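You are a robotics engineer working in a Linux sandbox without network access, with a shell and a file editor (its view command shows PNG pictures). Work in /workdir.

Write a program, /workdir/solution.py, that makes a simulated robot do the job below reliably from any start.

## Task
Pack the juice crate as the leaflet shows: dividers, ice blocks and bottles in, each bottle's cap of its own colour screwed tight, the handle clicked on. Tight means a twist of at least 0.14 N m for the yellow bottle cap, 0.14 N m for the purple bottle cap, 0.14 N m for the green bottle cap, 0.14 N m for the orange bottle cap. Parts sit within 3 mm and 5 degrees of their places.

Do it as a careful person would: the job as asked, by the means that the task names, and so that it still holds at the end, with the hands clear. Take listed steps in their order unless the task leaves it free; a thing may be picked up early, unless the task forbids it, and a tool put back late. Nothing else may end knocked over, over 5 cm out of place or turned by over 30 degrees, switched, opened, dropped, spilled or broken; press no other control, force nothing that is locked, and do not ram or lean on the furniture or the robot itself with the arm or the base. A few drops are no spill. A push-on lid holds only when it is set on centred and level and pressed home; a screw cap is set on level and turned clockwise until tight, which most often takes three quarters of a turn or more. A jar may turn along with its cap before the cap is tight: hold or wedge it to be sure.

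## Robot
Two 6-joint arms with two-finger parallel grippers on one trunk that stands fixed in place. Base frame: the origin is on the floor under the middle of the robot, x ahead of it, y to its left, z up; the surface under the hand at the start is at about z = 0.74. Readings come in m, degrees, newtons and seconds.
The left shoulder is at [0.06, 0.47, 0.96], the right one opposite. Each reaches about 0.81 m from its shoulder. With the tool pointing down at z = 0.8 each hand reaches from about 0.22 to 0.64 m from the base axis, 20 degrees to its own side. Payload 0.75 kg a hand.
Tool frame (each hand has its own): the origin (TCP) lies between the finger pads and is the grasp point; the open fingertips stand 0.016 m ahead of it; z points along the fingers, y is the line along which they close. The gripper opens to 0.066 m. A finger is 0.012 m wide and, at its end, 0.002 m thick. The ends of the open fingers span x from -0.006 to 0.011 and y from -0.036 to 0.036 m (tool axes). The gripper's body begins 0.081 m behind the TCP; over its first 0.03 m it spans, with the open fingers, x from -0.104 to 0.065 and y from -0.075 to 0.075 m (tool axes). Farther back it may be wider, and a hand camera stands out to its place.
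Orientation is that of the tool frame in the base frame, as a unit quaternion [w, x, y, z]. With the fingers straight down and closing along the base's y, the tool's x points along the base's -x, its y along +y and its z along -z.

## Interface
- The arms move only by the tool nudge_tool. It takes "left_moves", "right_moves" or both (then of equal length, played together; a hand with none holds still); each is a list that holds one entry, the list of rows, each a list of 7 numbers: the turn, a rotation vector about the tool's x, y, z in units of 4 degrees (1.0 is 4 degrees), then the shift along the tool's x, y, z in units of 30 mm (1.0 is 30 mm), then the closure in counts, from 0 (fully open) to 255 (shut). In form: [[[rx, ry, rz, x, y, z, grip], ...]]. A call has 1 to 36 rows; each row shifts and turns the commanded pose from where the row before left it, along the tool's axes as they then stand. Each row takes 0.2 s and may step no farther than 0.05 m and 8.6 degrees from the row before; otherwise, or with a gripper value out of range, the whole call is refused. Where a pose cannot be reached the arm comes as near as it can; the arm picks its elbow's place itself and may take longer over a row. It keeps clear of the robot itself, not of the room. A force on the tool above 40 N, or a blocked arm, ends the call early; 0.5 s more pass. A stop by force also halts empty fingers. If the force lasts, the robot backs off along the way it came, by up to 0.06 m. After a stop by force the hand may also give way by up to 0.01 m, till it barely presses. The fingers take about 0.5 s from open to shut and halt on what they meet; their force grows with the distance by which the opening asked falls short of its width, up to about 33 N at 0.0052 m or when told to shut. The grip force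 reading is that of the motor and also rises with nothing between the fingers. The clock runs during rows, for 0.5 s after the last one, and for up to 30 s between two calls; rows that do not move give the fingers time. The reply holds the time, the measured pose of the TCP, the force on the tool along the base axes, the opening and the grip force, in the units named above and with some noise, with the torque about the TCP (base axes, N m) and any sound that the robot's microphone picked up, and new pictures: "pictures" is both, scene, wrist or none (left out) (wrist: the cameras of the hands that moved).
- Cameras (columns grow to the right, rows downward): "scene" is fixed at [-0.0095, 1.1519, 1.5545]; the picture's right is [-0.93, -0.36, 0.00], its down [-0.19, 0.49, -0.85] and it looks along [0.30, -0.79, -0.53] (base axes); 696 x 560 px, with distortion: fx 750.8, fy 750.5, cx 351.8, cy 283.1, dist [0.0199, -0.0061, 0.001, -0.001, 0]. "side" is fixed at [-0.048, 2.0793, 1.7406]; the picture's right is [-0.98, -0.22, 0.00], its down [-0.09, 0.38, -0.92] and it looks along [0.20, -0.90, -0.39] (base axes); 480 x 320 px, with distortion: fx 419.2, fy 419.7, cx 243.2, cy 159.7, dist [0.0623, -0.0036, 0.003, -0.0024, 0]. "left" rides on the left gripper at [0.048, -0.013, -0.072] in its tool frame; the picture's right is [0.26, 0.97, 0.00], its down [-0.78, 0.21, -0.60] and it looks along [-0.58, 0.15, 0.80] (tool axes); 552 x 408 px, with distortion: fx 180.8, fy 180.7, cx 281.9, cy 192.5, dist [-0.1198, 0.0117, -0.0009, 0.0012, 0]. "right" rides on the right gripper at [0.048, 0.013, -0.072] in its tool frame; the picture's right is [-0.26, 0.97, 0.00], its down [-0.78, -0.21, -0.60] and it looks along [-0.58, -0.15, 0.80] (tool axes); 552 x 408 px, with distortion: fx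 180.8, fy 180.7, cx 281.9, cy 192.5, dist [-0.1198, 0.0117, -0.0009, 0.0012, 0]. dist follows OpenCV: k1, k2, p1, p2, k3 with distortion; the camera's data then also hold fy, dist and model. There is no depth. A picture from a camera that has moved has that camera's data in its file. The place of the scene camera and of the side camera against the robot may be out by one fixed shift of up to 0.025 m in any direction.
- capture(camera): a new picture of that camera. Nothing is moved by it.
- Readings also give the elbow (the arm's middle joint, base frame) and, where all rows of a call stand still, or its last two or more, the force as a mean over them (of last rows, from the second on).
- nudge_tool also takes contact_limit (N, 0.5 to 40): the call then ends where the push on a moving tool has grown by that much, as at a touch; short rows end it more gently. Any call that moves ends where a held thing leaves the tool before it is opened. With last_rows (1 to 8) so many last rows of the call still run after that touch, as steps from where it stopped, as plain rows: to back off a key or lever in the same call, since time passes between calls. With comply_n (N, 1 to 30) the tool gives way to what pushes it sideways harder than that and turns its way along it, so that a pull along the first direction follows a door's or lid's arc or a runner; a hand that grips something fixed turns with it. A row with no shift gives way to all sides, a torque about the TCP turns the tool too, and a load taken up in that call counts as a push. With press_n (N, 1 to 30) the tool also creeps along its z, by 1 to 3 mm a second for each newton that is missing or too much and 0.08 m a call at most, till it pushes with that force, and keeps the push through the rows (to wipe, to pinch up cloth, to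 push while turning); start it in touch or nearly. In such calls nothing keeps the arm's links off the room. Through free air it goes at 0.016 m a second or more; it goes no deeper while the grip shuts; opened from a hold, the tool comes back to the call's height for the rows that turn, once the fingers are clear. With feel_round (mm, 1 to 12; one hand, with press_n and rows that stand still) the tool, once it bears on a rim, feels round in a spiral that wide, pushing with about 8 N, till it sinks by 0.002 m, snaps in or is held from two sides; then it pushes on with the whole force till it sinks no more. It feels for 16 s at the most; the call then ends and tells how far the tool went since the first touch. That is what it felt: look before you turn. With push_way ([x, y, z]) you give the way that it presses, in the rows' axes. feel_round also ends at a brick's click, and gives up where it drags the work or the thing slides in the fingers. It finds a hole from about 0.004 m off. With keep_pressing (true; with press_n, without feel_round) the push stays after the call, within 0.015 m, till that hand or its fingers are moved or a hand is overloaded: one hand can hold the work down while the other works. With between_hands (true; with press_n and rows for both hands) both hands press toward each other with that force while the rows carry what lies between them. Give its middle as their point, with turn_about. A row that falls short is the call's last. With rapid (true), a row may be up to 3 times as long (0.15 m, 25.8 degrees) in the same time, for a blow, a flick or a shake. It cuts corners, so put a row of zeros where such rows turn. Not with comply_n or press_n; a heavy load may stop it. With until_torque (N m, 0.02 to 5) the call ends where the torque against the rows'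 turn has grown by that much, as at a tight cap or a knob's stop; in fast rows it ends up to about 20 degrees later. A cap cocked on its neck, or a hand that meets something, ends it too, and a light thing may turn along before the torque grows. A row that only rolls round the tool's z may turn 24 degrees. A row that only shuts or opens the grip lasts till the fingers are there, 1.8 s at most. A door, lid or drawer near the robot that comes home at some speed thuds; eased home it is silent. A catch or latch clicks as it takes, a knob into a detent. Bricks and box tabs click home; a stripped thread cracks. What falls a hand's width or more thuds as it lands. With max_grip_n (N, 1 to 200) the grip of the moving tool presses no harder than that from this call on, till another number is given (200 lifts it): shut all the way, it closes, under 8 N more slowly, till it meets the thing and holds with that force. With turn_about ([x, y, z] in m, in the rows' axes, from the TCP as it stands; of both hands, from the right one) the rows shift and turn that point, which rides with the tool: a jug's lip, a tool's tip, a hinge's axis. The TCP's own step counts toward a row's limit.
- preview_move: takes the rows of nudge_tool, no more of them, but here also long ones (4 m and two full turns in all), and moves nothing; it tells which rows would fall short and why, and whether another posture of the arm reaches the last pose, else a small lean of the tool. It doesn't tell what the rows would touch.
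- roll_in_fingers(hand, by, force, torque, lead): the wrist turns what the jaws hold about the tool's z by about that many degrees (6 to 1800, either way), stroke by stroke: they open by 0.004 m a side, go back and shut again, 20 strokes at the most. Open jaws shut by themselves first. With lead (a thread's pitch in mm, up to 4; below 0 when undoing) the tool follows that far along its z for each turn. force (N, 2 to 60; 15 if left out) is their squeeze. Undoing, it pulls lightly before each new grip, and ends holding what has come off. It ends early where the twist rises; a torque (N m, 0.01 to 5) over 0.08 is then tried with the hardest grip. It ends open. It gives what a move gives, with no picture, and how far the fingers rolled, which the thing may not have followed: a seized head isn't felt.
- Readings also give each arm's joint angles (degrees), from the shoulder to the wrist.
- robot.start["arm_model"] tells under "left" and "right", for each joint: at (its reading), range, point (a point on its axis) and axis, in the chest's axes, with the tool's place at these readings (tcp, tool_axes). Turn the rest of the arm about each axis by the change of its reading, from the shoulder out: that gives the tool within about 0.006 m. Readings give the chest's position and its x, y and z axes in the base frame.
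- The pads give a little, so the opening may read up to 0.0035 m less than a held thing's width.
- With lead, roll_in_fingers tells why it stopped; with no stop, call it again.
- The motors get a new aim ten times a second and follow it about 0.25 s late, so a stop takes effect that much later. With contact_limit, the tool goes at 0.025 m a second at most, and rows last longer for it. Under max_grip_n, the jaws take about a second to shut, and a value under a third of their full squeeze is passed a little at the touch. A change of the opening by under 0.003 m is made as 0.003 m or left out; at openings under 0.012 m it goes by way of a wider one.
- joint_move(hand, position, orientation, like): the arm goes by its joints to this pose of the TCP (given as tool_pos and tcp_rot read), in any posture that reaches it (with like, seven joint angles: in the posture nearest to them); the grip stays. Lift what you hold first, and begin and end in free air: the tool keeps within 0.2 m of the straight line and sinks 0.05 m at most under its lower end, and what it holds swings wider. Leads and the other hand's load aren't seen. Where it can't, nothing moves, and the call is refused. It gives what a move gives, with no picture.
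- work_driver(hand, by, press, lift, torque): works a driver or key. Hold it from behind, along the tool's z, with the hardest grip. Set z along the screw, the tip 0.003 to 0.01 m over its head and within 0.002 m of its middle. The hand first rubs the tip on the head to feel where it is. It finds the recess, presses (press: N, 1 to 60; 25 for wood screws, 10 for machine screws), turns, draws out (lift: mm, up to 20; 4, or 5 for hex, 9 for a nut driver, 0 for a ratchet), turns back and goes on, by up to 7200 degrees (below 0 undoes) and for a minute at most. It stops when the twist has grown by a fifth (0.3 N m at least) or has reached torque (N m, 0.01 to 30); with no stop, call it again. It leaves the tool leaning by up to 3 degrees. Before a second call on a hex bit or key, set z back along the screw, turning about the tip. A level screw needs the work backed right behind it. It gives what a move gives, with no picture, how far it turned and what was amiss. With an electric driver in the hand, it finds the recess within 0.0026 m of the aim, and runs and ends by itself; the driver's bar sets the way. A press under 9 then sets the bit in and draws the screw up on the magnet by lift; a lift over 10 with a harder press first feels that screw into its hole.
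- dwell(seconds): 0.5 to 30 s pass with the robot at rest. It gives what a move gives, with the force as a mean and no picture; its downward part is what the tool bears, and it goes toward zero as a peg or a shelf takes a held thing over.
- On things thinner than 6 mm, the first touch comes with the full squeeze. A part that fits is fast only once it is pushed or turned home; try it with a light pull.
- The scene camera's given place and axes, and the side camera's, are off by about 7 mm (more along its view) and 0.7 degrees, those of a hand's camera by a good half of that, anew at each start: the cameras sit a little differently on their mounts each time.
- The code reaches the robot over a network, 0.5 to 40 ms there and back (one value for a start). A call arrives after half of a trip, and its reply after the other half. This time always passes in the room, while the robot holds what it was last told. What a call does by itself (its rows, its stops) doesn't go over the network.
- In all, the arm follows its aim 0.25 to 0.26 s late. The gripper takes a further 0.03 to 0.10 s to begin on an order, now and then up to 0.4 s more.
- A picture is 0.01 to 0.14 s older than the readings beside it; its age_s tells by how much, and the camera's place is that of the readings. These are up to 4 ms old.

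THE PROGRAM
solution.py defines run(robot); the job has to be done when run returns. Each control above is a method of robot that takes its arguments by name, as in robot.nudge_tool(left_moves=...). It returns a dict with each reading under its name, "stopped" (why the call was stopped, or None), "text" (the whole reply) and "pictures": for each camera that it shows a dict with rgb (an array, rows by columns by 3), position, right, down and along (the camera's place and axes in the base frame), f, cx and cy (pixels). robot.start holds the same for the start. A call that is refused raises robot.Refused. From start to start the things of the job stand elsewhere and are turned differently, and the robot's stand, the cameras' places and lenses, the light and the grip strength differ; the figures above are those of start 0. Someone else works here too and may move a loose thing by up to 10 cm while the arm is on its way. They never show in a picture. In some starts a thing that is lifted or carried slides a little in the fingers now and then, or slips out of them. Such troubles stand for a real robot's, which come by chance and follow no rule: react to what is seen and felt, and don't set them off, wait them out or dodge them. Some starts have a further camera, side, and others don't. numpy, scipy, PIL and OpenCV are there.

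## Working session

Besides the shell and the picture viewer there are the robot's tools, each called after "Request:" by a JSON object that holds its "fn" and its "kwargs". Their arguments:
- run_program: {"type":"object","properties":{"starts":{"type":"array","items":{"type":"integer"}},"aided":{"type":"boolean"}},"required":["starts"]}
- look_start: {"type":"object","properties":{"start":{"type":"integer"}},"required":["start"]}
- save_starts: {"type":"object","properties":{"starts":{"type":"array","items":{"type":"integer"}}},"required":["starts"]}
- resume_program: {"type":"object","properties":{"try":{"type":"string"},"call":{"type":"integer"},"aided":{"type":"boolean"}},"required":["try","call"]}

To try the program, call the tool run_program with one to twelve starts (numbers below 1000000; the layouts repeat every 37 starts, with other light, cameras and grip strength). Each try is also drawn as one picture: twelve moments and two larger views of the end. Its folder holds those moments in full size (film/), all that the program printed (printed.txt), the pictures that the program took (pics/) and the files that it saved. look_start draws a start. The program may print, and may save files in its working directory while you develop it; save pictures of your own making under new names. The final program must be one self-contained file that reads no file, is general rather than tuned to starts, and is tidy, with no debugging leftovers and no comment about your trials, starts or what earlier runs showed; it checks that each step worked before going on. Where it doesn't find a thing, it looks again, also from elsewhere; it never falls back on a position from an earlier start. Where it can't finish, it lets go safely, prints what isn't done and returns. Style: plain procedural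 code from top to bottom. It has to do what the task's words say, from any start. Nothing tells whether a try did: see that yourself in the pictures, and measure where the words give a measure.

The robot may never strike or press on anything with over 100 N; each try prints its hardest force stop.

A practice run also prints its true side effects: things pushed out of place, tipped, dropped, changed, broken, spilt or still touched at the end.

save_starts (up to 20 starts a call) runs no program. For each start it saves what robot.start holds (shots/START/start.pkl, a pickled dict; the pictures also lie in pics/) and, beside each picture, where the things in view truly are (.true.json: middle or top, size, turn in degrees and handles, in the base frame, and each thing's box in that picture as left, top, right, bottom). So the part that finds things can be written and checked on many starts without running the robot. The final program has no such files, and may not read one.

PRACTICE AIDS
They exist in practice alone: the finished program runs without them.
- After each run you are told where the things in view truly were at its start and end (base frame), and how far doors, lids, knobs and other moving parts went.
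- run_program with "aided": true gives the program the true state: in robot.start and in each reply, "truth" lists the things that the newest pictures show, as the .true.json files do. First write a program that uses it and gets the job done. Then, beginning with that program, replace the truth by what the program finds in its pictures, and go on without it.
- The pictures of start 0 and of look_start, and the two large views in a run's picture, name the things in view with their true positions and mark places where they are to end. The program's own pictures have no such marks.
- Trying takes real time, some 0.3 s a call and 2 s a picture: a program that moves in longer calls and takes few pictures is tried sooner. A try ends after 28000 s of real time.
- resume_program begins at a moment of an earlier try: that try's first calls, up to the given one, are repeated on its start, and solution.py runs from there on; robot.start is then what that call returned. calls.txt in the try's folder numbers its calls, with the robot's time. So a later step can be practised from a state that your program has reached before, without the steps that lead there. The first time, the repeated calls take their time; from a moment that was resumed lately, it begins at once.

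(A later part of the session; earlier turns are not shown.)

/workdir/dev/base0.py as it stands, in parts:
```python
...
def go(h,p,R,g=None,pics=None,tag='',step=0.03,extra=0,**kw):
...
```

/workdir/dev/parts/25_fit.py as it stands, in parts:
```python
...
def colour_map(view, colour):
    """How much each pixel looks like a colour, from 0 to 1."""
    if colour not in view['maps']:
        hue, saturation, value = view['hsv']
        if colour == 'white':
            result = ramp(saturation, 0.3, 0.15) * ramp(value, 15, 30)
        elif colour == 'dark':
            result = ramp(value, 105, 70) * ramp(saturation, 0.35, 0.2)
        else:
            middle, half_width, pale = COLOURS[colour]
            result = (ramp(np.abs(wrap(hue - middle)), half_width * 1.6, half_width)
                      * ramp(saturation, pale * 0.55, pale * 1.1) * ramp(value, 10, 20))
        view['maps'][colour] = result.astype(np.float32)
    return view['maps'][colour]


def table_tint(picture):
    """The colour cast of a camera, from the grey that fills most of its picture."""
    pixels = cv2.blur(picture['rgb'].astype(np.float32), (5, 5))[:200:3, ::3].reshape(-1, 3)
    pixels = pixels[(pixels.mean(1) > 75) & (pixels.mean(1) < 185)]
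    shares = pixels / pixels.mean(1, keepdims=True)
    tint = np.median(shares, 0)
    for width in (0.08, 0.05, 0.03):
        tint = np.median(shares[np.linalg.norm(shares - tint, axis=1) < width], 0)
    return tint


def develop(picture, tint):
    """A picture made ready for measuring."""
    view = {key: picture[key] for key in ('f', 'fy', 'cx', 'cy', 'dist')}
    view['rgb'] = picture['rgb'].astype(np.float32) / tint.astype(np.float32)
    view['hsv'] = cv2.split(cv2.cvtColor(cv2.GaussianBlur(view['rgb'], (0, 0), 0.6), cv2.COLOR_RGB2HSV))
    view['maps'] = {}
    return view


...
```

View /workdir/v/a.png

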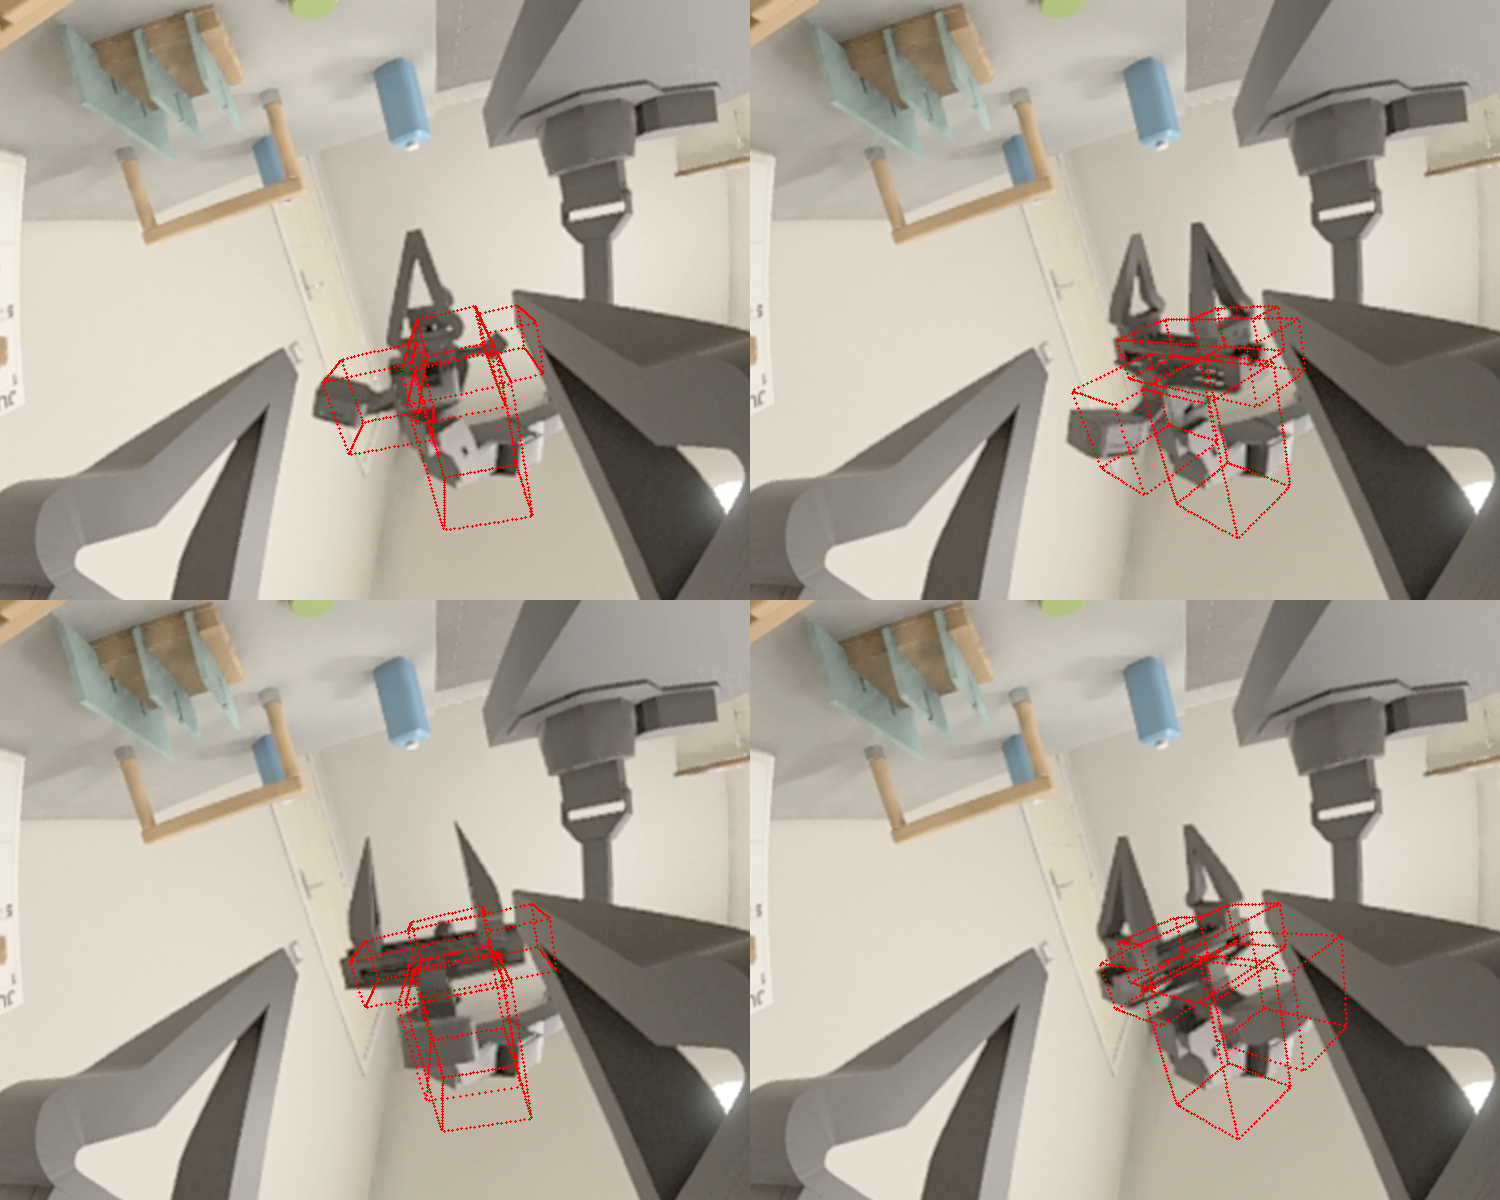

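```bash
cd /workdir/dev; df -h /workdir | tail -1; ls ../runs/004_start0 ../runs/004_start0/pics | head -30; head -5 ../runs/004_start0/calls.txt | cut -c1-200; python -c "
import pickle;D=pickle.load(open('dim.pkl','rb'));print({k:round(v,2) for k,v in D['finger'].items()})"
mkdir -p src; cat > src/10_geom.py <<'E'
"""Packs the juice crate: dividers, ice blocks, bottles, caps and handle.

The hand cameras find every part by its colour and measure it by fitting a model to its edges. The same
fits calibrate the arms as they go. Lengths are in metres and angles in degrees; a pose is a 4 x 4 matrix.
"""
import cv2
import numpy as np
from scipy.linalg import block_diag
from scipy.spatial.transform import Rotation

TABLE = 0.74
AHEAD, ACROSS, UP = np.eye(3)

HANDS = {}      # by name: what is known of each arm
THINGS = {}     # by name: what is known of each part
WORLD = {}      # the robot, the table, and the covariance of all estimates


class Trouble(Exception):
    """A step has not worked."""


# ---------------------------------------------------------------- poses

def pose(position=(0, 0, 0), rotation=None):
    matrix = np.eye(4)
    matrix[:3, 3] = position
    if rotation is not None:
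        matrix[:3, :3] = rotation
    return matrix


def turn(axis, degrees):
    return cv2.Rodrigues(np.asarray(axis, float) * np.radians(degrees))[0]


def rotvec(rotation):
    return Rotation.from_matrix(rotation).as_rotvec()


def standing(x, y, yaw, z=TABLE):
    return pose((x, y, z), turn(UP, yaw))


def pointing(heading, tilt):
    """The turn of a tool that points down, but for a tilt toward the heading."""
    return turn(UP, heading) @ turn(ACROSS, 180 - tilt)


def raised(poses, height):
    return pose((0, 0, height)) @ poses


def inverse(matrix):
    return np.linalg.inv(matrix)


def apply(matrix, points):
    return np.asarray(points, float) @ matrix[:3, :3].T + matrix[:3, 3]


def twisted(twist):
    """The pose for a turn (radians) and a shift, given as six numbers."""
    return pose(twist[3:], cv2.Rodrigues(np.array(twist[:3], float))[0])


def twist_of(matrix):
    return np.concatenate([rotvec(matrix[:3, :3]), matrix[:3, 3]])


def apart(first, second):
    """The distance and the angle between two poses."""
    twist = twist_of(inverse(first) @ second)
    return np.linalg.norm(twist[3:]), np.degrees(np.linalg.norm(twist[:3]))


def yaw_of(matrix):
    return np.degrees(np.arctan2(matrix[1, 0], matrix[0, 0]))


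def tilt_of(matrix):
    return np.degrees(np.arccos(np.clip(matrix[2, 2], -1, 1)))


def upright(matrix, z=TABLE):
    return standing(*matrix[:2, 3], yaw_of(matrix), z)


def wrap(angle, period=360.0):
    return (angle + period / 2) % period - period / 2


def unit(vectors):
    return vectors / np.maximum(np.linalg.norm(vectors, axis=-1, keepdims=True), 1e-12)


def ramp(values, low, high):
    return np.clip((values - low) / (high - low), 0, 1)


def spread(degrees, millimetres):
    """The covariance of a pose, from the standard deviations of its turn and its shift."""
    return np.diag(np.concatenate([np.radians(np.ones(3) * degrees), np.ones(3) * millimetres * 1e-3]) ** 2)


def respread(covariance, frame):
    """The covariance of a pose, told for a frame that rides on it."""
    rotation = frame[:3, :3].T
    carry = np.block([[rotation, np.zeros((3, 3))], [rotation @ np.cross(np.eye(3), frame[:3, 3]).T, rotation]])
    return carry @ covariance @ carry.T

E
cat > src/15_shapes.py <<'E'

# ---------------------------------------------------------------- shapes, given in millimetres

def ring(half_x, half_y, radius, z, centre=(0, 0), steps=4):
    """The outline of a rounded rectangle."""
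    angles = (np.arange(4 * steps) + 0.5) * np.pi / 2 / steps
    ways = np.c_[np.cos(angles), np.sin(angles)]
    corners = np.sign(ways) * [half_x - radius, half_y - radius]
    outline = corners + ways * radius * 2 / (1 + np.cos(np.pi / 4 / steps)) + centre
    return np.c_[outline, np.full(len(outline), z)]


def rectangle(xs, ys, z):
    return ring(np.ptp(xs) / 2, np.ptp(ys) / 2, 0, z, (np.mean(xs), np.mean(ys)), 1)


def loft(rings, colour):
    """A convex solid through rings that lie one over the other."""
    here = np.array(rings) * 1e-3
    onward = np.roll(here, -1, 1)
    sides = unit(np.cross(onward[:-1] - here[:-1] + onward[1:] - here[1:],
                          here[1:] - here[:-1] + onward[1:] - onward[:-1]))
    lid = np.tile(UP, (1, here.shape[1], 1))
    faces = np.concatenate([-lid, sides, lid])
    edges = np.concatenate([np.stack([here, onward, faces[:-1], faces[1:]], 2).reshape(-1, 4, 3),
                            np.stack([here[:-1], here[1:], np.roll(sides, 1, 1), sides], 2).reshape(-1, 4, 3)])
    corners = here.reshape(-1, 3)
    normals = np.vstack([sides.reshape(-1, 3), UP, -UP])
    centre = (corners.min(0) + corners.max(0)) / 2
    return dict(normals=normals, offsets=(corners @ normals.T).max(0), edges=edges, colour=colour,
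                centre=centre, radius=np.linalg.norm(corners - centre, axis=1).max())


def box(xs, ys, zs, colour):
    return loft([rectangle(xs, ys, z) for z in zs], colour)


def cylinder(radius, zs, colour, centre=(0, 0), steps=6):
    return loft([ring(radius, radius, radius, z, centre, steps) for z in zs], colour)


def square(profile, colour):
    return loft([ring(half, half, radius, z) for half, radius, z in profile], colour)


def placed(solid, frame):
    """A solid moved to a frame."""
    normals, edges = solid['normals'] @ frame[:3, :3].T, solid['edges'] @ frame[:3, :3].T
    edges[:, :2] += frame[:3, 3]
    return dict(solid, normals=normals, offsets=solid['offsets'] + normals @ frame[:3, 3], edges=edges,
                centre=apply(frame, solid['centre']))


def shape(solids, spacing=0.003):
    """Solids, with points all along their edges."""
    edges = np.concatenate([solid['edges'] for solid in solids])
    owners = np.concatenate([np.full(len(solid['edges']), i) for i, solid in enumerate(solids)])
    lengths = np.linalg.norm(edges[:, 1] - edges[:, 0], axis=1)
    counts = np.maximum(1, np.round(lengths / spacing)).astype(int)
    share = np.concatenate([(np.arange(n) + 0.5) / n for n in counts])[:, None]
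    start, end, first, second = np.repeat(edges, counts, 0).transpose(1, 0, 2)
    return dict(solids=solids, points=start + share * (end - start), tangents=unit(end - start), first=first,
                second=second, lengths=np.repeat(lengths / counts, counts), owners=np.repeat(owners, counts))


def crate_solids():
    solids = [box((-87.2, 87.2), (-58.6, 58.6), (0, 8), 'wood')]
    for side in (-1, 1):
        liner = (side * 54.6, side * 58.6)
        solids += [box((-93.2, 93.2), (side * 58.6, side * 64.6), (0, 66), 'wood'),
                   box((side * 87.2, side * 93.2), (-58.6, 58.6), (0, 66), 'wood'),
                   box((side * 93.2, side * 115.3), (-13.8, 13.8), (0, 66), 'wood'),
                   cylinder(4, (66, 80), 'steel', (side * 104, 0), 2),
                   box((-25.5, 25.5), liner, (8, 66), 'wood')]
        for end in (-1, 1):
            solids += [box((end * 31.5, end * 87.2), liner, (8, 66), 'wood'),
                       box((side * 83.2, side * 87.2), (end * 3, end * 54.6), (8, 66), 'wood')]
    return solids


def divider_solids(cuts, slot):
    """A board with slots between every other pair of cuts; slot is the range of heights left standing there."""
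    return [box(cuts[i:i + 2], (-2.55, 2.55), slot if i % 2 else (0, 58), 'teal') for i in range(len(cuts) - 1)]


def rack_solids():
    ridges = [box((-50, 50), (side * near, side * far), (6, 21.5), 'wood')
              for side in (-1, 1) for near, far in ((3.5, 38.5), (45.5, 62.3))]
    return [box((-50, 50), (-62.3, 62.3), (0, 6), 'wood')] + ridges


def ice_solids():
    return [square(((22, 8.5, 0), (23.5, 10, 2), (23.5, 10, 92.6), (18.7, 5.2, 97.2)), 'blue'),
            cylinder(8.1, (97.2, 103.3), 'white', steps=4)]


def bottle_solids(colour):
    return [square(((21.8, 9.3, 0), (23.8, 9.3, 3), (23.8, 9.3, 89.7), (22, 10, 97.4), (16.1, 16, 104.5)), colour),
            cylinder(16, (104.5, 121.5), 'white')]


def handle_solids():
    solids = [box((-114, 114), (-10.2, 10.2), (111, 128), 'wood')]
    for side in (-104, 104):
        solids += [cylinder(9.8, (16, 111), 'wood', (side, 0)), cylinder(12, (0, 16), 'steel', (side, 0))]
    return solids


def finger_solids(width):
    """Both fingers in the tool's frame."""
    solids = []
    for side in (-1, 1):
        def section(xs, ys, z):
            return rectangle(xs, side * (np.array(ys) + width * 500), z)
        knuckle = section((-20.65, 18.33), (5.32, 25.35), -36)
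        bulge = cylinder(10.11, sorted(-side * (np.array([7.92, 26.92]) + width * 500)), 'dark', (16.79, -49.34), 5)
        solids += [loft([knuckle, section((-1.54, 8.18), (0, 1.94), 16.04)], 'dark'),
                   loft([section((-27.32, 18.33), (7.31, 25.35), -54.58), knuckle], 'dark'),
                   loft([section((-19.25, 18.57), (7.92, 27.44), z) for z in (-69.57, -54.58)], 'dark'),
                   placed(bulge, pose(rotation=turn(AHEAD, 90)))]
    return solids

E
cat > src/20_see.py <<'E'

# ---------------------------------------------------------------- pictures

# Hue, its half range and the least saturation of each colour.
COLOURS = dict(wood=(31, 9, 0.36), orange=(24, 8, 0.36), yellow=(51, 10, 0.36), green=(85, 18, 0.28),
               teal=(172, 24, 0.16), blue=(209, 14, 0.3), purple=(-33, 24, 0.28))


def table_tint(picture):
    """The colour cast of a camera, from the grey that fills most of its picture."""
    pixels = cv2.blur(picture['rgb'].astype(np.float32), (5, 5))[:200:3, ::3].reshape(-1, 3)
    pixels = pixels[pixels.mean(1) >= np.percentile(pixels.mean(1), 35)]
    shares = pixels / pixels.mean(1, keepdims=True)
    tint = np.median(shares, 0)
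    for share in (70, 50, 40):
        distances = np.linalg.norm(shares - tint, axis=1)
        tint = np.median(shares[distances <= np.percentile(distances, share)], 0)
    return tint


def develop(picture, tint, camera):
    """A picture made ready for measuring."""
    view = {key: picture[key] for key in ('f', 'fy', 'cx', 'cy', 'dist')}
    view['rgb'] = picture['rgb'].astype(np.float32) / tint.astype(np.float32)
    view['hsv'] = cv2.split(cv2.cvtColor(cv2.GaussianBlur(view['rgb'], (0, 0), 0.6), cv2.COLOR_RGB2HSV))
    view.update(maps={}, camera=camera, hand=None, free=np.ones(view['rgb'].shape[:2], bool))
    return view


def colour_map(view, colour):
    """How much each pixel looks like a colour, from 0 to 1."""
    if colour not in view['maps']:
        hue, saturation, value = view['hsv']
        if colour == 'white':
            result = ramp(saturation, 0.3, 0.15) * ramp(value, 15, 30)
        elif colour == 'dark':
            result = ramp(value, 105, 70) * ramp(saturation, 0.35, 0.2)
        else:
            middle, half_range, pale = COLOURS[colour]
            result = (ramp(np.abs(wrap(hue - middle)), half_range * 1.6, half_range)
                      * ramp(saturation, pale * 0.55, pale * 1.1) * ramp(value, 10, 20))
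        view['maps'][colour] = result.astype(np.float32)
    return view['maps'][colour]


def project(view, points):
    """Pixels of points, and whether they are in the picture."""
    local = (points - view['camera'][:3, 3]) @ view['camera'][:3, :3]
    depth = np.maximum(local[:, 2], 1e-3)
    x, y = local[:, 0] / depth, local[:, 1] / depth
    k1, k2, p1, p2, k3 = view['dist']
    r2 = np.minimum(x * x + y * y, 9.0)
    gain = 1 + r2 * (k1 + r2 * (k2 + r2 * k3))
    u = view['f'] * (x * gain + 2 * p1 * x * y + p2 * (r2 + 2 * x * x)) + view['cx']
    v = view['fy'] * (y * gain + p1 * (r2 + 2 * y * y) + 2 * p2 * x * y) + view['cy']
    rows, columns = view['free'].shape
    inside = (local[:, 2] > 0.01) & (r2 < 4.5) & (u > 3) & (v > 3) & (u < columns - 4) & (v < rows - 4)
    return np.c_[u, v], inside


def in_sight(view, points, free=None):
    """Pixels of points, and whether they are in the picture and not behind the hand."""
    pixels, inside = project(view, points)
    columns, rows = np.round(pixels * inside[:, None]).astype(int).T
    return pixels, inside & (view['free'] if free is None else free)[rows, columns]


def pixel_slopes(view, points):
    """How the pixels of points change as the points move: n x 2 x 3."""
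    pixels = project(view, points)[0]
    return np.stack([(project(view, points + step)[0] - pixels) / 1e-5 for step in np.eye(3) * 1e-5], 2)


def sample(image, pixels):
    pixels = np.asarray(pixels, np.float32)
    return cv2.remap(image, pixels[..., 0], pixels[..., 1], cv2.INTER_LINEAR, borderMode=cv2.BORDER_REPLICATE)


def silhouette(view, things, margin):
    """The pixels that things cover, with a margin."""
    mask = np.zeros(view['free'].shape, np.uint8)
    for thing in things:
        pixels, inside = project(view, apply(thing['pose'], thing['shape']['points']))
        for owner in np.unique(thing['shape']['owners'][inside]):
            corners = np.clip(pixels[thing['shape']['owners'] == owner], -3000, 3000).astype(np.int32)
            cv2.fillConvexPoly(mask, cv2.convexHull(corners), 1)
    return cv2.dilate(mask, np.ones((2 * margin + 1,) * 2)) > 0


def cast(origin, targets, things):
    """Rays from origin through targets: where each first meets a thing (1 is its target), with colour and normal."""
    reach = np.full(len(targets), np.inf)
    colours = np.full(len(targets), 'none', object)
    normals = np.zeros((len(targets), 3))
    for thing in things:
        rotation = thing['pose'][:3, :3]
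        start = (origin - thing['pose'][:3, 3]) @ rotation
        ways = (targets - origin) @ rotation
        units = unit(ways)
        for solid in thing['shape']['solids']:
            offset = solid['centre'] - start
            near = np.flatnonzero(offset @ offset - (units @ offset) ** 2 < solid['radius'] ** 2)
            if not len(near):
                continue
            rates = ways[near] @ solid['normals'].T
            crossings = (solid['offsets'] - solid['normals'] @ start) / np.where(rates == 0, 1e-12, rates)
            entries = np.where(rates < 0, crossings, -np.inf)
            entry, leaving = entries.max(1), np.where(rates < 0, np.inf, crossings).min(1)
            met = (entry < leaving) & (entry > 0) & (entry < reach[near])
            rays = near[met]
            reach[rays], colours[rays] = entry[met], solid['colour']
            normals[rays] = solid['normals'][entries[met].argmax(1)] @ rotation.T
    return reach, colours, normals


def visible_edges(view, thing, scenery):
    """Points on the edges that a thing should show in a picture, with the colours to either side."""
    model, rotation = thing['shape'], thing['pose'][:3, :3]
    eye = view['camera'][:3, 3]
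    points = apply(thing['pose'], model['points'])
    sight = unit(points - eye) @ rotation
    first, second = -np.sum(model['first'] * sight, 1), -np.sum(model['second'] * sight, 1)
    crease = (np.minimum(first, second) > 0) & (np.sum(model['first'] * model['second'], 1) < 0.5)
    chosen = np.flatnonzero((first * second < 0) | crease)
    chosen = chosen[in_sight(view, points[chosen])[1]]
    if len(chosen) < 3:
        return None
    points = points[chosen]
    across = unit(np.cross(sight[chosen], model['tangents'][chosen]))
    across *= np.sign(np.sum(across * (model['first'] + model['second'])[chosen], 1) + 1e-9)[:, None]
    across = across @ rotation.T
    distance = np.linalg.norm(points - eye, axis=1)
    aside = across * (distance * 1.2 / view['f'])[:, None]
    reach, colours, normals = cast(eye, np.concatenate([points, points - aside, points + aside]), scenery)
    reach, colours, normals = reach.reshape(3, -1), colours.reshape(3, -1), normals.reshape(3, -1, 3)
    gap = np.abs(np.minimum(reach[1], 9) - np.minimum(reach[2], 9)) * distance
    shows = (colours[1] != colours[2]) | (np.sum(normals[1] * normals[2], 1) < 0.6) | (gap > 0.03)
    keep = shows & ((1 - reach[0]) * distance < 0.0005) & (colours[1] != 'steel')
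    keep &= np.isin(colours[1], [solid['colour'] for solid in model['solids']])
    if keep.sum() < 3:
        return None
    return dict(index=chosen[keep], across=across[keep], inner=colours[1][keep], outer=colours[2][keep])


def likeness(view, colours, pixels):
    """How much each row of pixels looks like its colour, from 0 to 1."""
    result = np.zeros(pixels.shape[:2], np.float32)
    for colour in set(colours) - {'none', 'steel'}:
        rows = colours == colour
        result[rows] = sample(colour_map(view, colour), pixels[rows])
    return result


def find_edges(view, thing, edges, search):
    """Look across each expected edge for the real one, up to search pixels away."""
    model = thing['shape']
    points = apply(thing['pose'], model['points'][edges['index']])
    pixels, slopes = project(view, points)[0], pixel_slopes(view, points)
    along = np.einsum('nij,nj->ni', slopes, model['tangents'][edges['index']] @ thing['pose'][:3, :3].T)
    size = np.minimum(np.linalg.norm(along, axis=1) * model['lengths'][edges['index']] / 3, 1)
    along = unit(along)
    normal = np.c_[-along[:, 1], along[:, 0]]
    normal *= np.sign(np.einsum('ni,nij,nj->n', normal, slopes, edges['across']))[:, None]
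    offsets = np.arange(-round(2 * search) - 5, round(2 * search) + 6) / 2
    line = pixels[:, None] + offsets[None, :, None] * normal[:, None]
    profile = sum(sample(view['rgb'], line + along[:, None] * side) for side in (-1, 0, 1)) / 3
    change = np.linalg.norm(profile[:, 3:] + profile[:, 2:-1] - profile[:, 1:-2] - profile[:, :-3], axis=2)
    change = (change[:, 1:] + change[:, :-1]) / 4
    before, middle, after = change[:, 2:-4], change[:, 3:-3], change[:, 4:-2]
    inner, outer = likeness(view, edges['inner'], line), likeness(view, edges['outer'], line)
    within, beyond = slice(1, -9), slice(9, -1)
    plain = edges['inner'] == edges['outer']
    fall = np.maximum(inner[:, within] - inner[:, beyond], 0)
    rise = np.maximum(outer[:, beyond] - outer[:, within], 0) * inner[:, within]
    shading = 0.5 * inner[:, within] * inner[:, beyond] * (search <= 3)
    strength = middle / (middle + 0.12 * profile[:, 5:-5].mean(2) + 5)
    score = np.where(plain[:, None], shading, np.maximum(fall, rise)) * strength
    score *= (middle >= before) * (middle > after) * np.exp(-0.5 * (offsets[5:-5] / search) ** 2)
    score *= sample(view['free'].astype(np.uint8), line[:, 5:-5])
    rows, best = np.arange(len(points)), score.argmax(1)
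    before, middle, after = before[rows, best], middle[rows, best], after[rows, best]
    found = score[rows, best] > 0.1
    shift = offsets[5:-5][best] + 0.25 * (after - before) / np.maximum(2 * middle - before - after, 1e-6)
    weight = found * np.minimum(score[rows, best] * 2.5, 1) * size * np.where(plain, 0.4, 1)
    return dict(thing=thing, index=edges['index'], normal=normal, target=np.sum(normal * pixels, 1) + shift * found,
                counts=size * ~plain * (edges['inner'] != 'white'), weight=weight, search=search)


def edge_errors(view, match):
    """Distances in pixels from the found edges, the points, and how the distances grow as the points move."""
    points = apply(match['thing']['pose'], match['thing']['shape']['points'][match['index']])
    errors = np.sum(match['normal'] * project(view, points)[0], 1) - match['target']
    return errors, points, np.einsum('ni,nij->nj', match['normal'], pixel_slopes(view, points))

E
cat > src/30_arms.py <<'E'

# ---------------------------------------------------------------- the arms

LINKS = (((0, 0, 0), UP), ((0, 0, 0), ACROSS), ((0.06, 0, 0.3), ACROSS),
         ((0, 0, 0.3), UP), ((0, 0, 0), ACROSS), ((0, 0, 0), UP))
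HAND_LENGTH = 0.1997
OPENING = 0.066
LOWEST, HIGHEST = np.array([[-150, -95, 30, -130, 10, -170], [150, 66, 165, 130, 120, 170]])
SAG = np.array([0, -0.9, -0.5, 0, -0.3, 0])               # how far each joint's aim lies from where it rests
PLAY = np.array([0.18, 0.7, 0.5, 0.12, 0.24, 0.3])        # how far friction holds it back, either way
LINK_MASSES = ((0.8, 1, (0.02, 0, 0.2)), (0.7, 2, (0, 0, 0.15)), (0.9, 5, (-0.01, 0, 0.1)))

# An arm's errors: joint offsets, give under its own weight and under a load, the places of its shoulder and its
# tool, and a passing rest that holds only near the present posture.
PASSING = spread(0.15, 0.6)
ARM_SPREAD = block_diag(np.diag(np.square([1, 1.2, 1.2, 2.5, 2.5, 2.5, 0.1, 0.15, 0.4, 0.4, 0.15, 0.2, 0.6, 0.6])),
                        spread(0.4, 3), spread((0.3, 0.3, 1), 1), PASSING)


def joint_frames(hand, joints):
    """The frames of the six joints and of the tool."""
    frames = [pose(hand['shoulder'])]
    for (offset, axis), angle in zip(LINKS, joints):
        frames.append(frames[-1] @ pose(offset, turn(axis, angle)))
    return frames[1:] + [frames[-1] @ pose((0, 0, HAND_LENGTH))]


def arm_joints(hand, tools):
    """The joint angles for tool poses, elbow up. Out of reach, the elbow comes out straight."""
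    x, y, z = np.moveaxis(tools[..., :3, 3] - HAND_LENGTH * tools[..., :3, 2] - hand['shoulder'], -1, 0)
    upper, fore, kink = np.hypot(0.06, 0.3), 0.3, np.arctan2(0.06, 0.3)
    swing = np.arctan2(y, x)
    bend = np.arccos(np.clip((x * x + y * y + z * z - upper ** 2 - fore ** 2) / (2 * upper * fore), -1, 1))
    pitch = np.arctan2(np.hypot(x, y), z) - np.arctan2(fore * np.sin(bend), upper + fore * np.cos(bend)) + bend
    along = np.stack([np.cos(swing) * np.sin(pitch), np.sin(swing) * np.sin(pitch), np.cos(pitch)], -1)
    aside = np.stack([-np.sin(swing), np.cos(swing), 0 * swing], -1)
    wrist = np.stack([np.cross(aside, along), aside, along], -2) @ tools[..., :3, :3]
    return np.degrees(np.stack([swing, pitch - bend - kink, bend + kink,
                                np.arctan2(wrist[..., 1, 2], wrist[..., 0, 2]),
                                np.arccos(np.clip(wrist[..., 2, 2], -1, 1)),
                                np.arctan2(wrist[..., 2, 1], -wrist[..., 2, 0])], -1))


def effort(hand, tools):
    """How awkward tool poses are for an arm: infinite where it cannot take them."""
    joints = arm_joints(hand, tools)
    cost = (3 * ramp(joints[..., 2], 70, 30) ** 2 + 2 * ramp(joints[..., 4], 35, 10) ** 2
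            + 2 * ramp(joints[..., 2], 135, 165) ** 2 + 2 * ramp(np.abs(joints[..., 5]), 110, 170) ** 2
            + (joints[..., 3] / 100) ** 2)
    return np.where(np.all((joints > LOWEST) & (joints < HIGHEST), -1), cost, np.inf)


def weight_torques(frames, masses):
    """The torques that masses (kg, joint, place on its link) put on the four joints that bear them."""
    torques = np.zeros(6)
    for mass, link, place in masses:
        for joint in range(1, min(link, 4) + 1):
            arm = apply(frames[link], place) - frames[joint][:3, 3]
            axis = frames[joint][:3, :3] @ LINKS[joint][1]
            torques[joint] += 9.81 * mass * (arm[0] * axis[1] - arm[1] * axis[0])
    return torques[1:5]


def true_tools(hand, joints, error_sets):
    """Where the tool really is at these joint readings, for each set of errors."""
    frames = joint_frames(hand, joints)
    own = weight_torques(frames, LINK_MASSES)
    load = weight_torques(frames, [(hand['load'], 6, (0, 0, 0))])
    shoulder, tools = pose(hand['shoulder']), []
    for errors in error_sets:
        angles = joints + errors[:6]
        angles[1:5] += errors[6:10] * own + errors[10:14] * load
        tools.append(shoulder @ twisted(errors[14:20]) @ inverse(shoulder) @ joint_frames(hand, angles)[-1]
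                     @ twisted(errors[20:26] + errors[26:]))
    return tools


def true_tool(hand, joints):
    return true_tools(hand, joints, [hand['errors']])[0]


def error_slopes(hand):
    """How the true tool pose changes with each of the arm's errors."""
    tools = true_tools(hand, hand['joints'], hand['errors'] + 1e-5 * np.eye(len(hand['errors'])))
    changes = inverse(hand['pose']) @ np.array(tools)
    return np.c_[rotvec(changes[:, :3, :3]), changes[:, :3, 3]].T / 1e-5


def read_tool(hand, reply):
    w, x, y, z = reply[hand['name'] + '_tcp_rot']
    return pose(reply[hand['name'] + '_tool_pos'], Rotation.from_quat([x, y, z, w]).as_matrix())


def take_in(reply):
    """Note the readings of a reply."""
    for hand in HANDS.values():
        before = hand['joints']
        hand['joints'] = arm_joints(hand, read_tool(hand, reply))
        hand['width'] = reply[hand['name'] + '_width']
        hand['force'] = np.array(reply[hand['name'] + '_force'])
        stays = np.exp(-np.linalg.norm(hand['joints'] - before) / 40)
        passing = slice(hand['columns'].stop - 6, hand['columns'].stop)
        hand['errors'][-6:] *= stays
        WORLD['covariance'][passing] *= stays
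        WORLD['covariance'][:, passing] *= stays
        WORLD['covariance'][passing, passing] += (1 - stays ** 2) * PASSING
    refresh()
    return reply


def nudge(hand, steps, picture=False, **options):
    """Play steps, which are twists in the tool's frame, with the grip as it is asked for."""
    closure = float(np.clip(255 * (1 - hand['opening'] / OPENING), 0, 255))
    rows = []
    for step in steps:
        count = 1 + int(max(np.linalg.norm(step[3:]) / 0.048, np.degrees(np.linalg.norm(step[:3])) / 8.4))
        for part in range(count):
            shift = twisted(step * part / count)[:3, :3].T @ step[3:]
            rows.append([*(np.degrees(step[:3]) / 4 / count).tolist(), *(shift / 0.03 / count).tolist(), closure])
    while True:
        now, rows = rows[:36], rows[36:]
        shots = dict(pictures='wrist') if picture and not rows else {}
        reply = take_in(WORLD['robot'].nudge_tool(**{hand['name'] + '_moves': [now]}, **shots, **options))
        if reply['stopped'] or not rows:
            return reply


def rest(rows):
    return [np.zeros(6)] * rows


def follow(hand, tools, picture=False, pause=0, **options):
    """Take the tool through true poses. Each joint's aim leads it by its friction, so that it keeps to the way."""
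    goals = arm_joints(hand, np.array(tools))
    last = goals[-1].copy()
    for _ in range(3):
        last += wrap(goals[-1] - arm_joints(hand, true_tool(hand, last)))
    first = wrap(hand['joints'] - arm_joints(hand, hand['pose']))
    goals += first + np.linspace(0, 1, len(goals) + 1)[1:, None] * (last - goals[-1] - first)
    joints, lead, steps = hand['joints'], hand['lead'], []
    aim = joint_frames(hand, joints + SAG + lead)[-1]
    for goal in goals:
        lead = np.clip(lead + 4 * (goal - joints), -PLAY, PLAY)
        joints, before, aim = goal, aim, joint_frames(hand, goal + SAG + lead)[-1]
        steps.append(twist_of(inverse(before) @ aim))
    reply = nudge(hand, steps + rest(pause), picture, **options)
    hand['lead'] = 0 * lead if reply['stopped'] else np.clip(lead + joints - hand['joints'], -PLAY, PLAY)
    return reply


def line(start, end, stride=0.03, spins=0):
    """Poses along a straight line. They turn about the vertical the short way, or with whole spins more."""
    change = end[:3, :3] @ start[:3, :3].T
    yaw = np.degrees(np.arctan2(change[1, 0] - change[0, 1], change[0, 0] + change[1, 1]))
    lean = np.degrees(rotvec(turn(UP, -yaw) @ change))
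    yaw += 360 * spins
    way = end[:3, 3] - start[:3, 3]
    count = 1 + int(max(np.linalg.norm(way) / stride, np.hypot(yaw, np.linalg.norm(lean)) / 7))
    return [pose(start[:3, 3] + share * way, turn(UP, share * yaw) @ turn(lean, share) @ start[:3, :3])
            for share in np.arange(1, count + 1) / count]


def settle(hand, goal, tolerance=0.001, tries=4):
    """Trim the tool onto a pose that it is close to."""
    for _ in range(tries):
        distance, angle = apart(hand['pose'], goal)
        if distance < tolerance and angle < tolerance * 500:
            break
        follow(hand, line(hand['pose'], goal, 0.01), pause=1)


def set_grip(hand, opening, picture=False):
    hand['opening'] = opening
    return nudge(hand, rest(2), picture)

E
```

```text
/dev/vda        252G  1.7G   80G   3% /
../runs/004_start0:
calls.txt
film
film.png
log.pkl
pics
printed.txt
solution.py

../runs/004_start0/pics:
000_left.json
000_left.png
000_right.json
000_right.png
000_scene.json
000_scene.png
000_side.json
000_side.png
003_right.json
003_right.png
005_left.json
005_left.png
006_right.json
006_right.png
007_left.json
007_left.png
009_right.json
009_right.png
010_left.json
010_left.png
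1 2.4 s nudge_tool
2 4.7 s nudge_tool
3 6.2 s nudge_tool
4 7.7 s nudge_tool
5 9.5 s nudge_tool
{'tx0': np.float64(-1.54), 'tx1': np.float64(8.18), 'ty0': 0, 'ty1': 1.94, 'mx0': np.float64(-20.65), 'mx1': np.float64(18.33), 'my0': 5.32, 'my1': 25.35, 'bx0': np.float64(-27.32), 'by0': 7.31, 'fx0': np.float64(-19.25), 'fx1': np.float64(18.57), 'fy0': 7.92, 'fy1': 27.44, 'cx': np.float64(16.79), 'cz': np.float64(-49.34), 'cr': 10.11, 'cy1': 26.92, 'tz': np.float64(16.04), 'bz': np.float64(-54.58), 'fz': np.float64(-69.57)}
```

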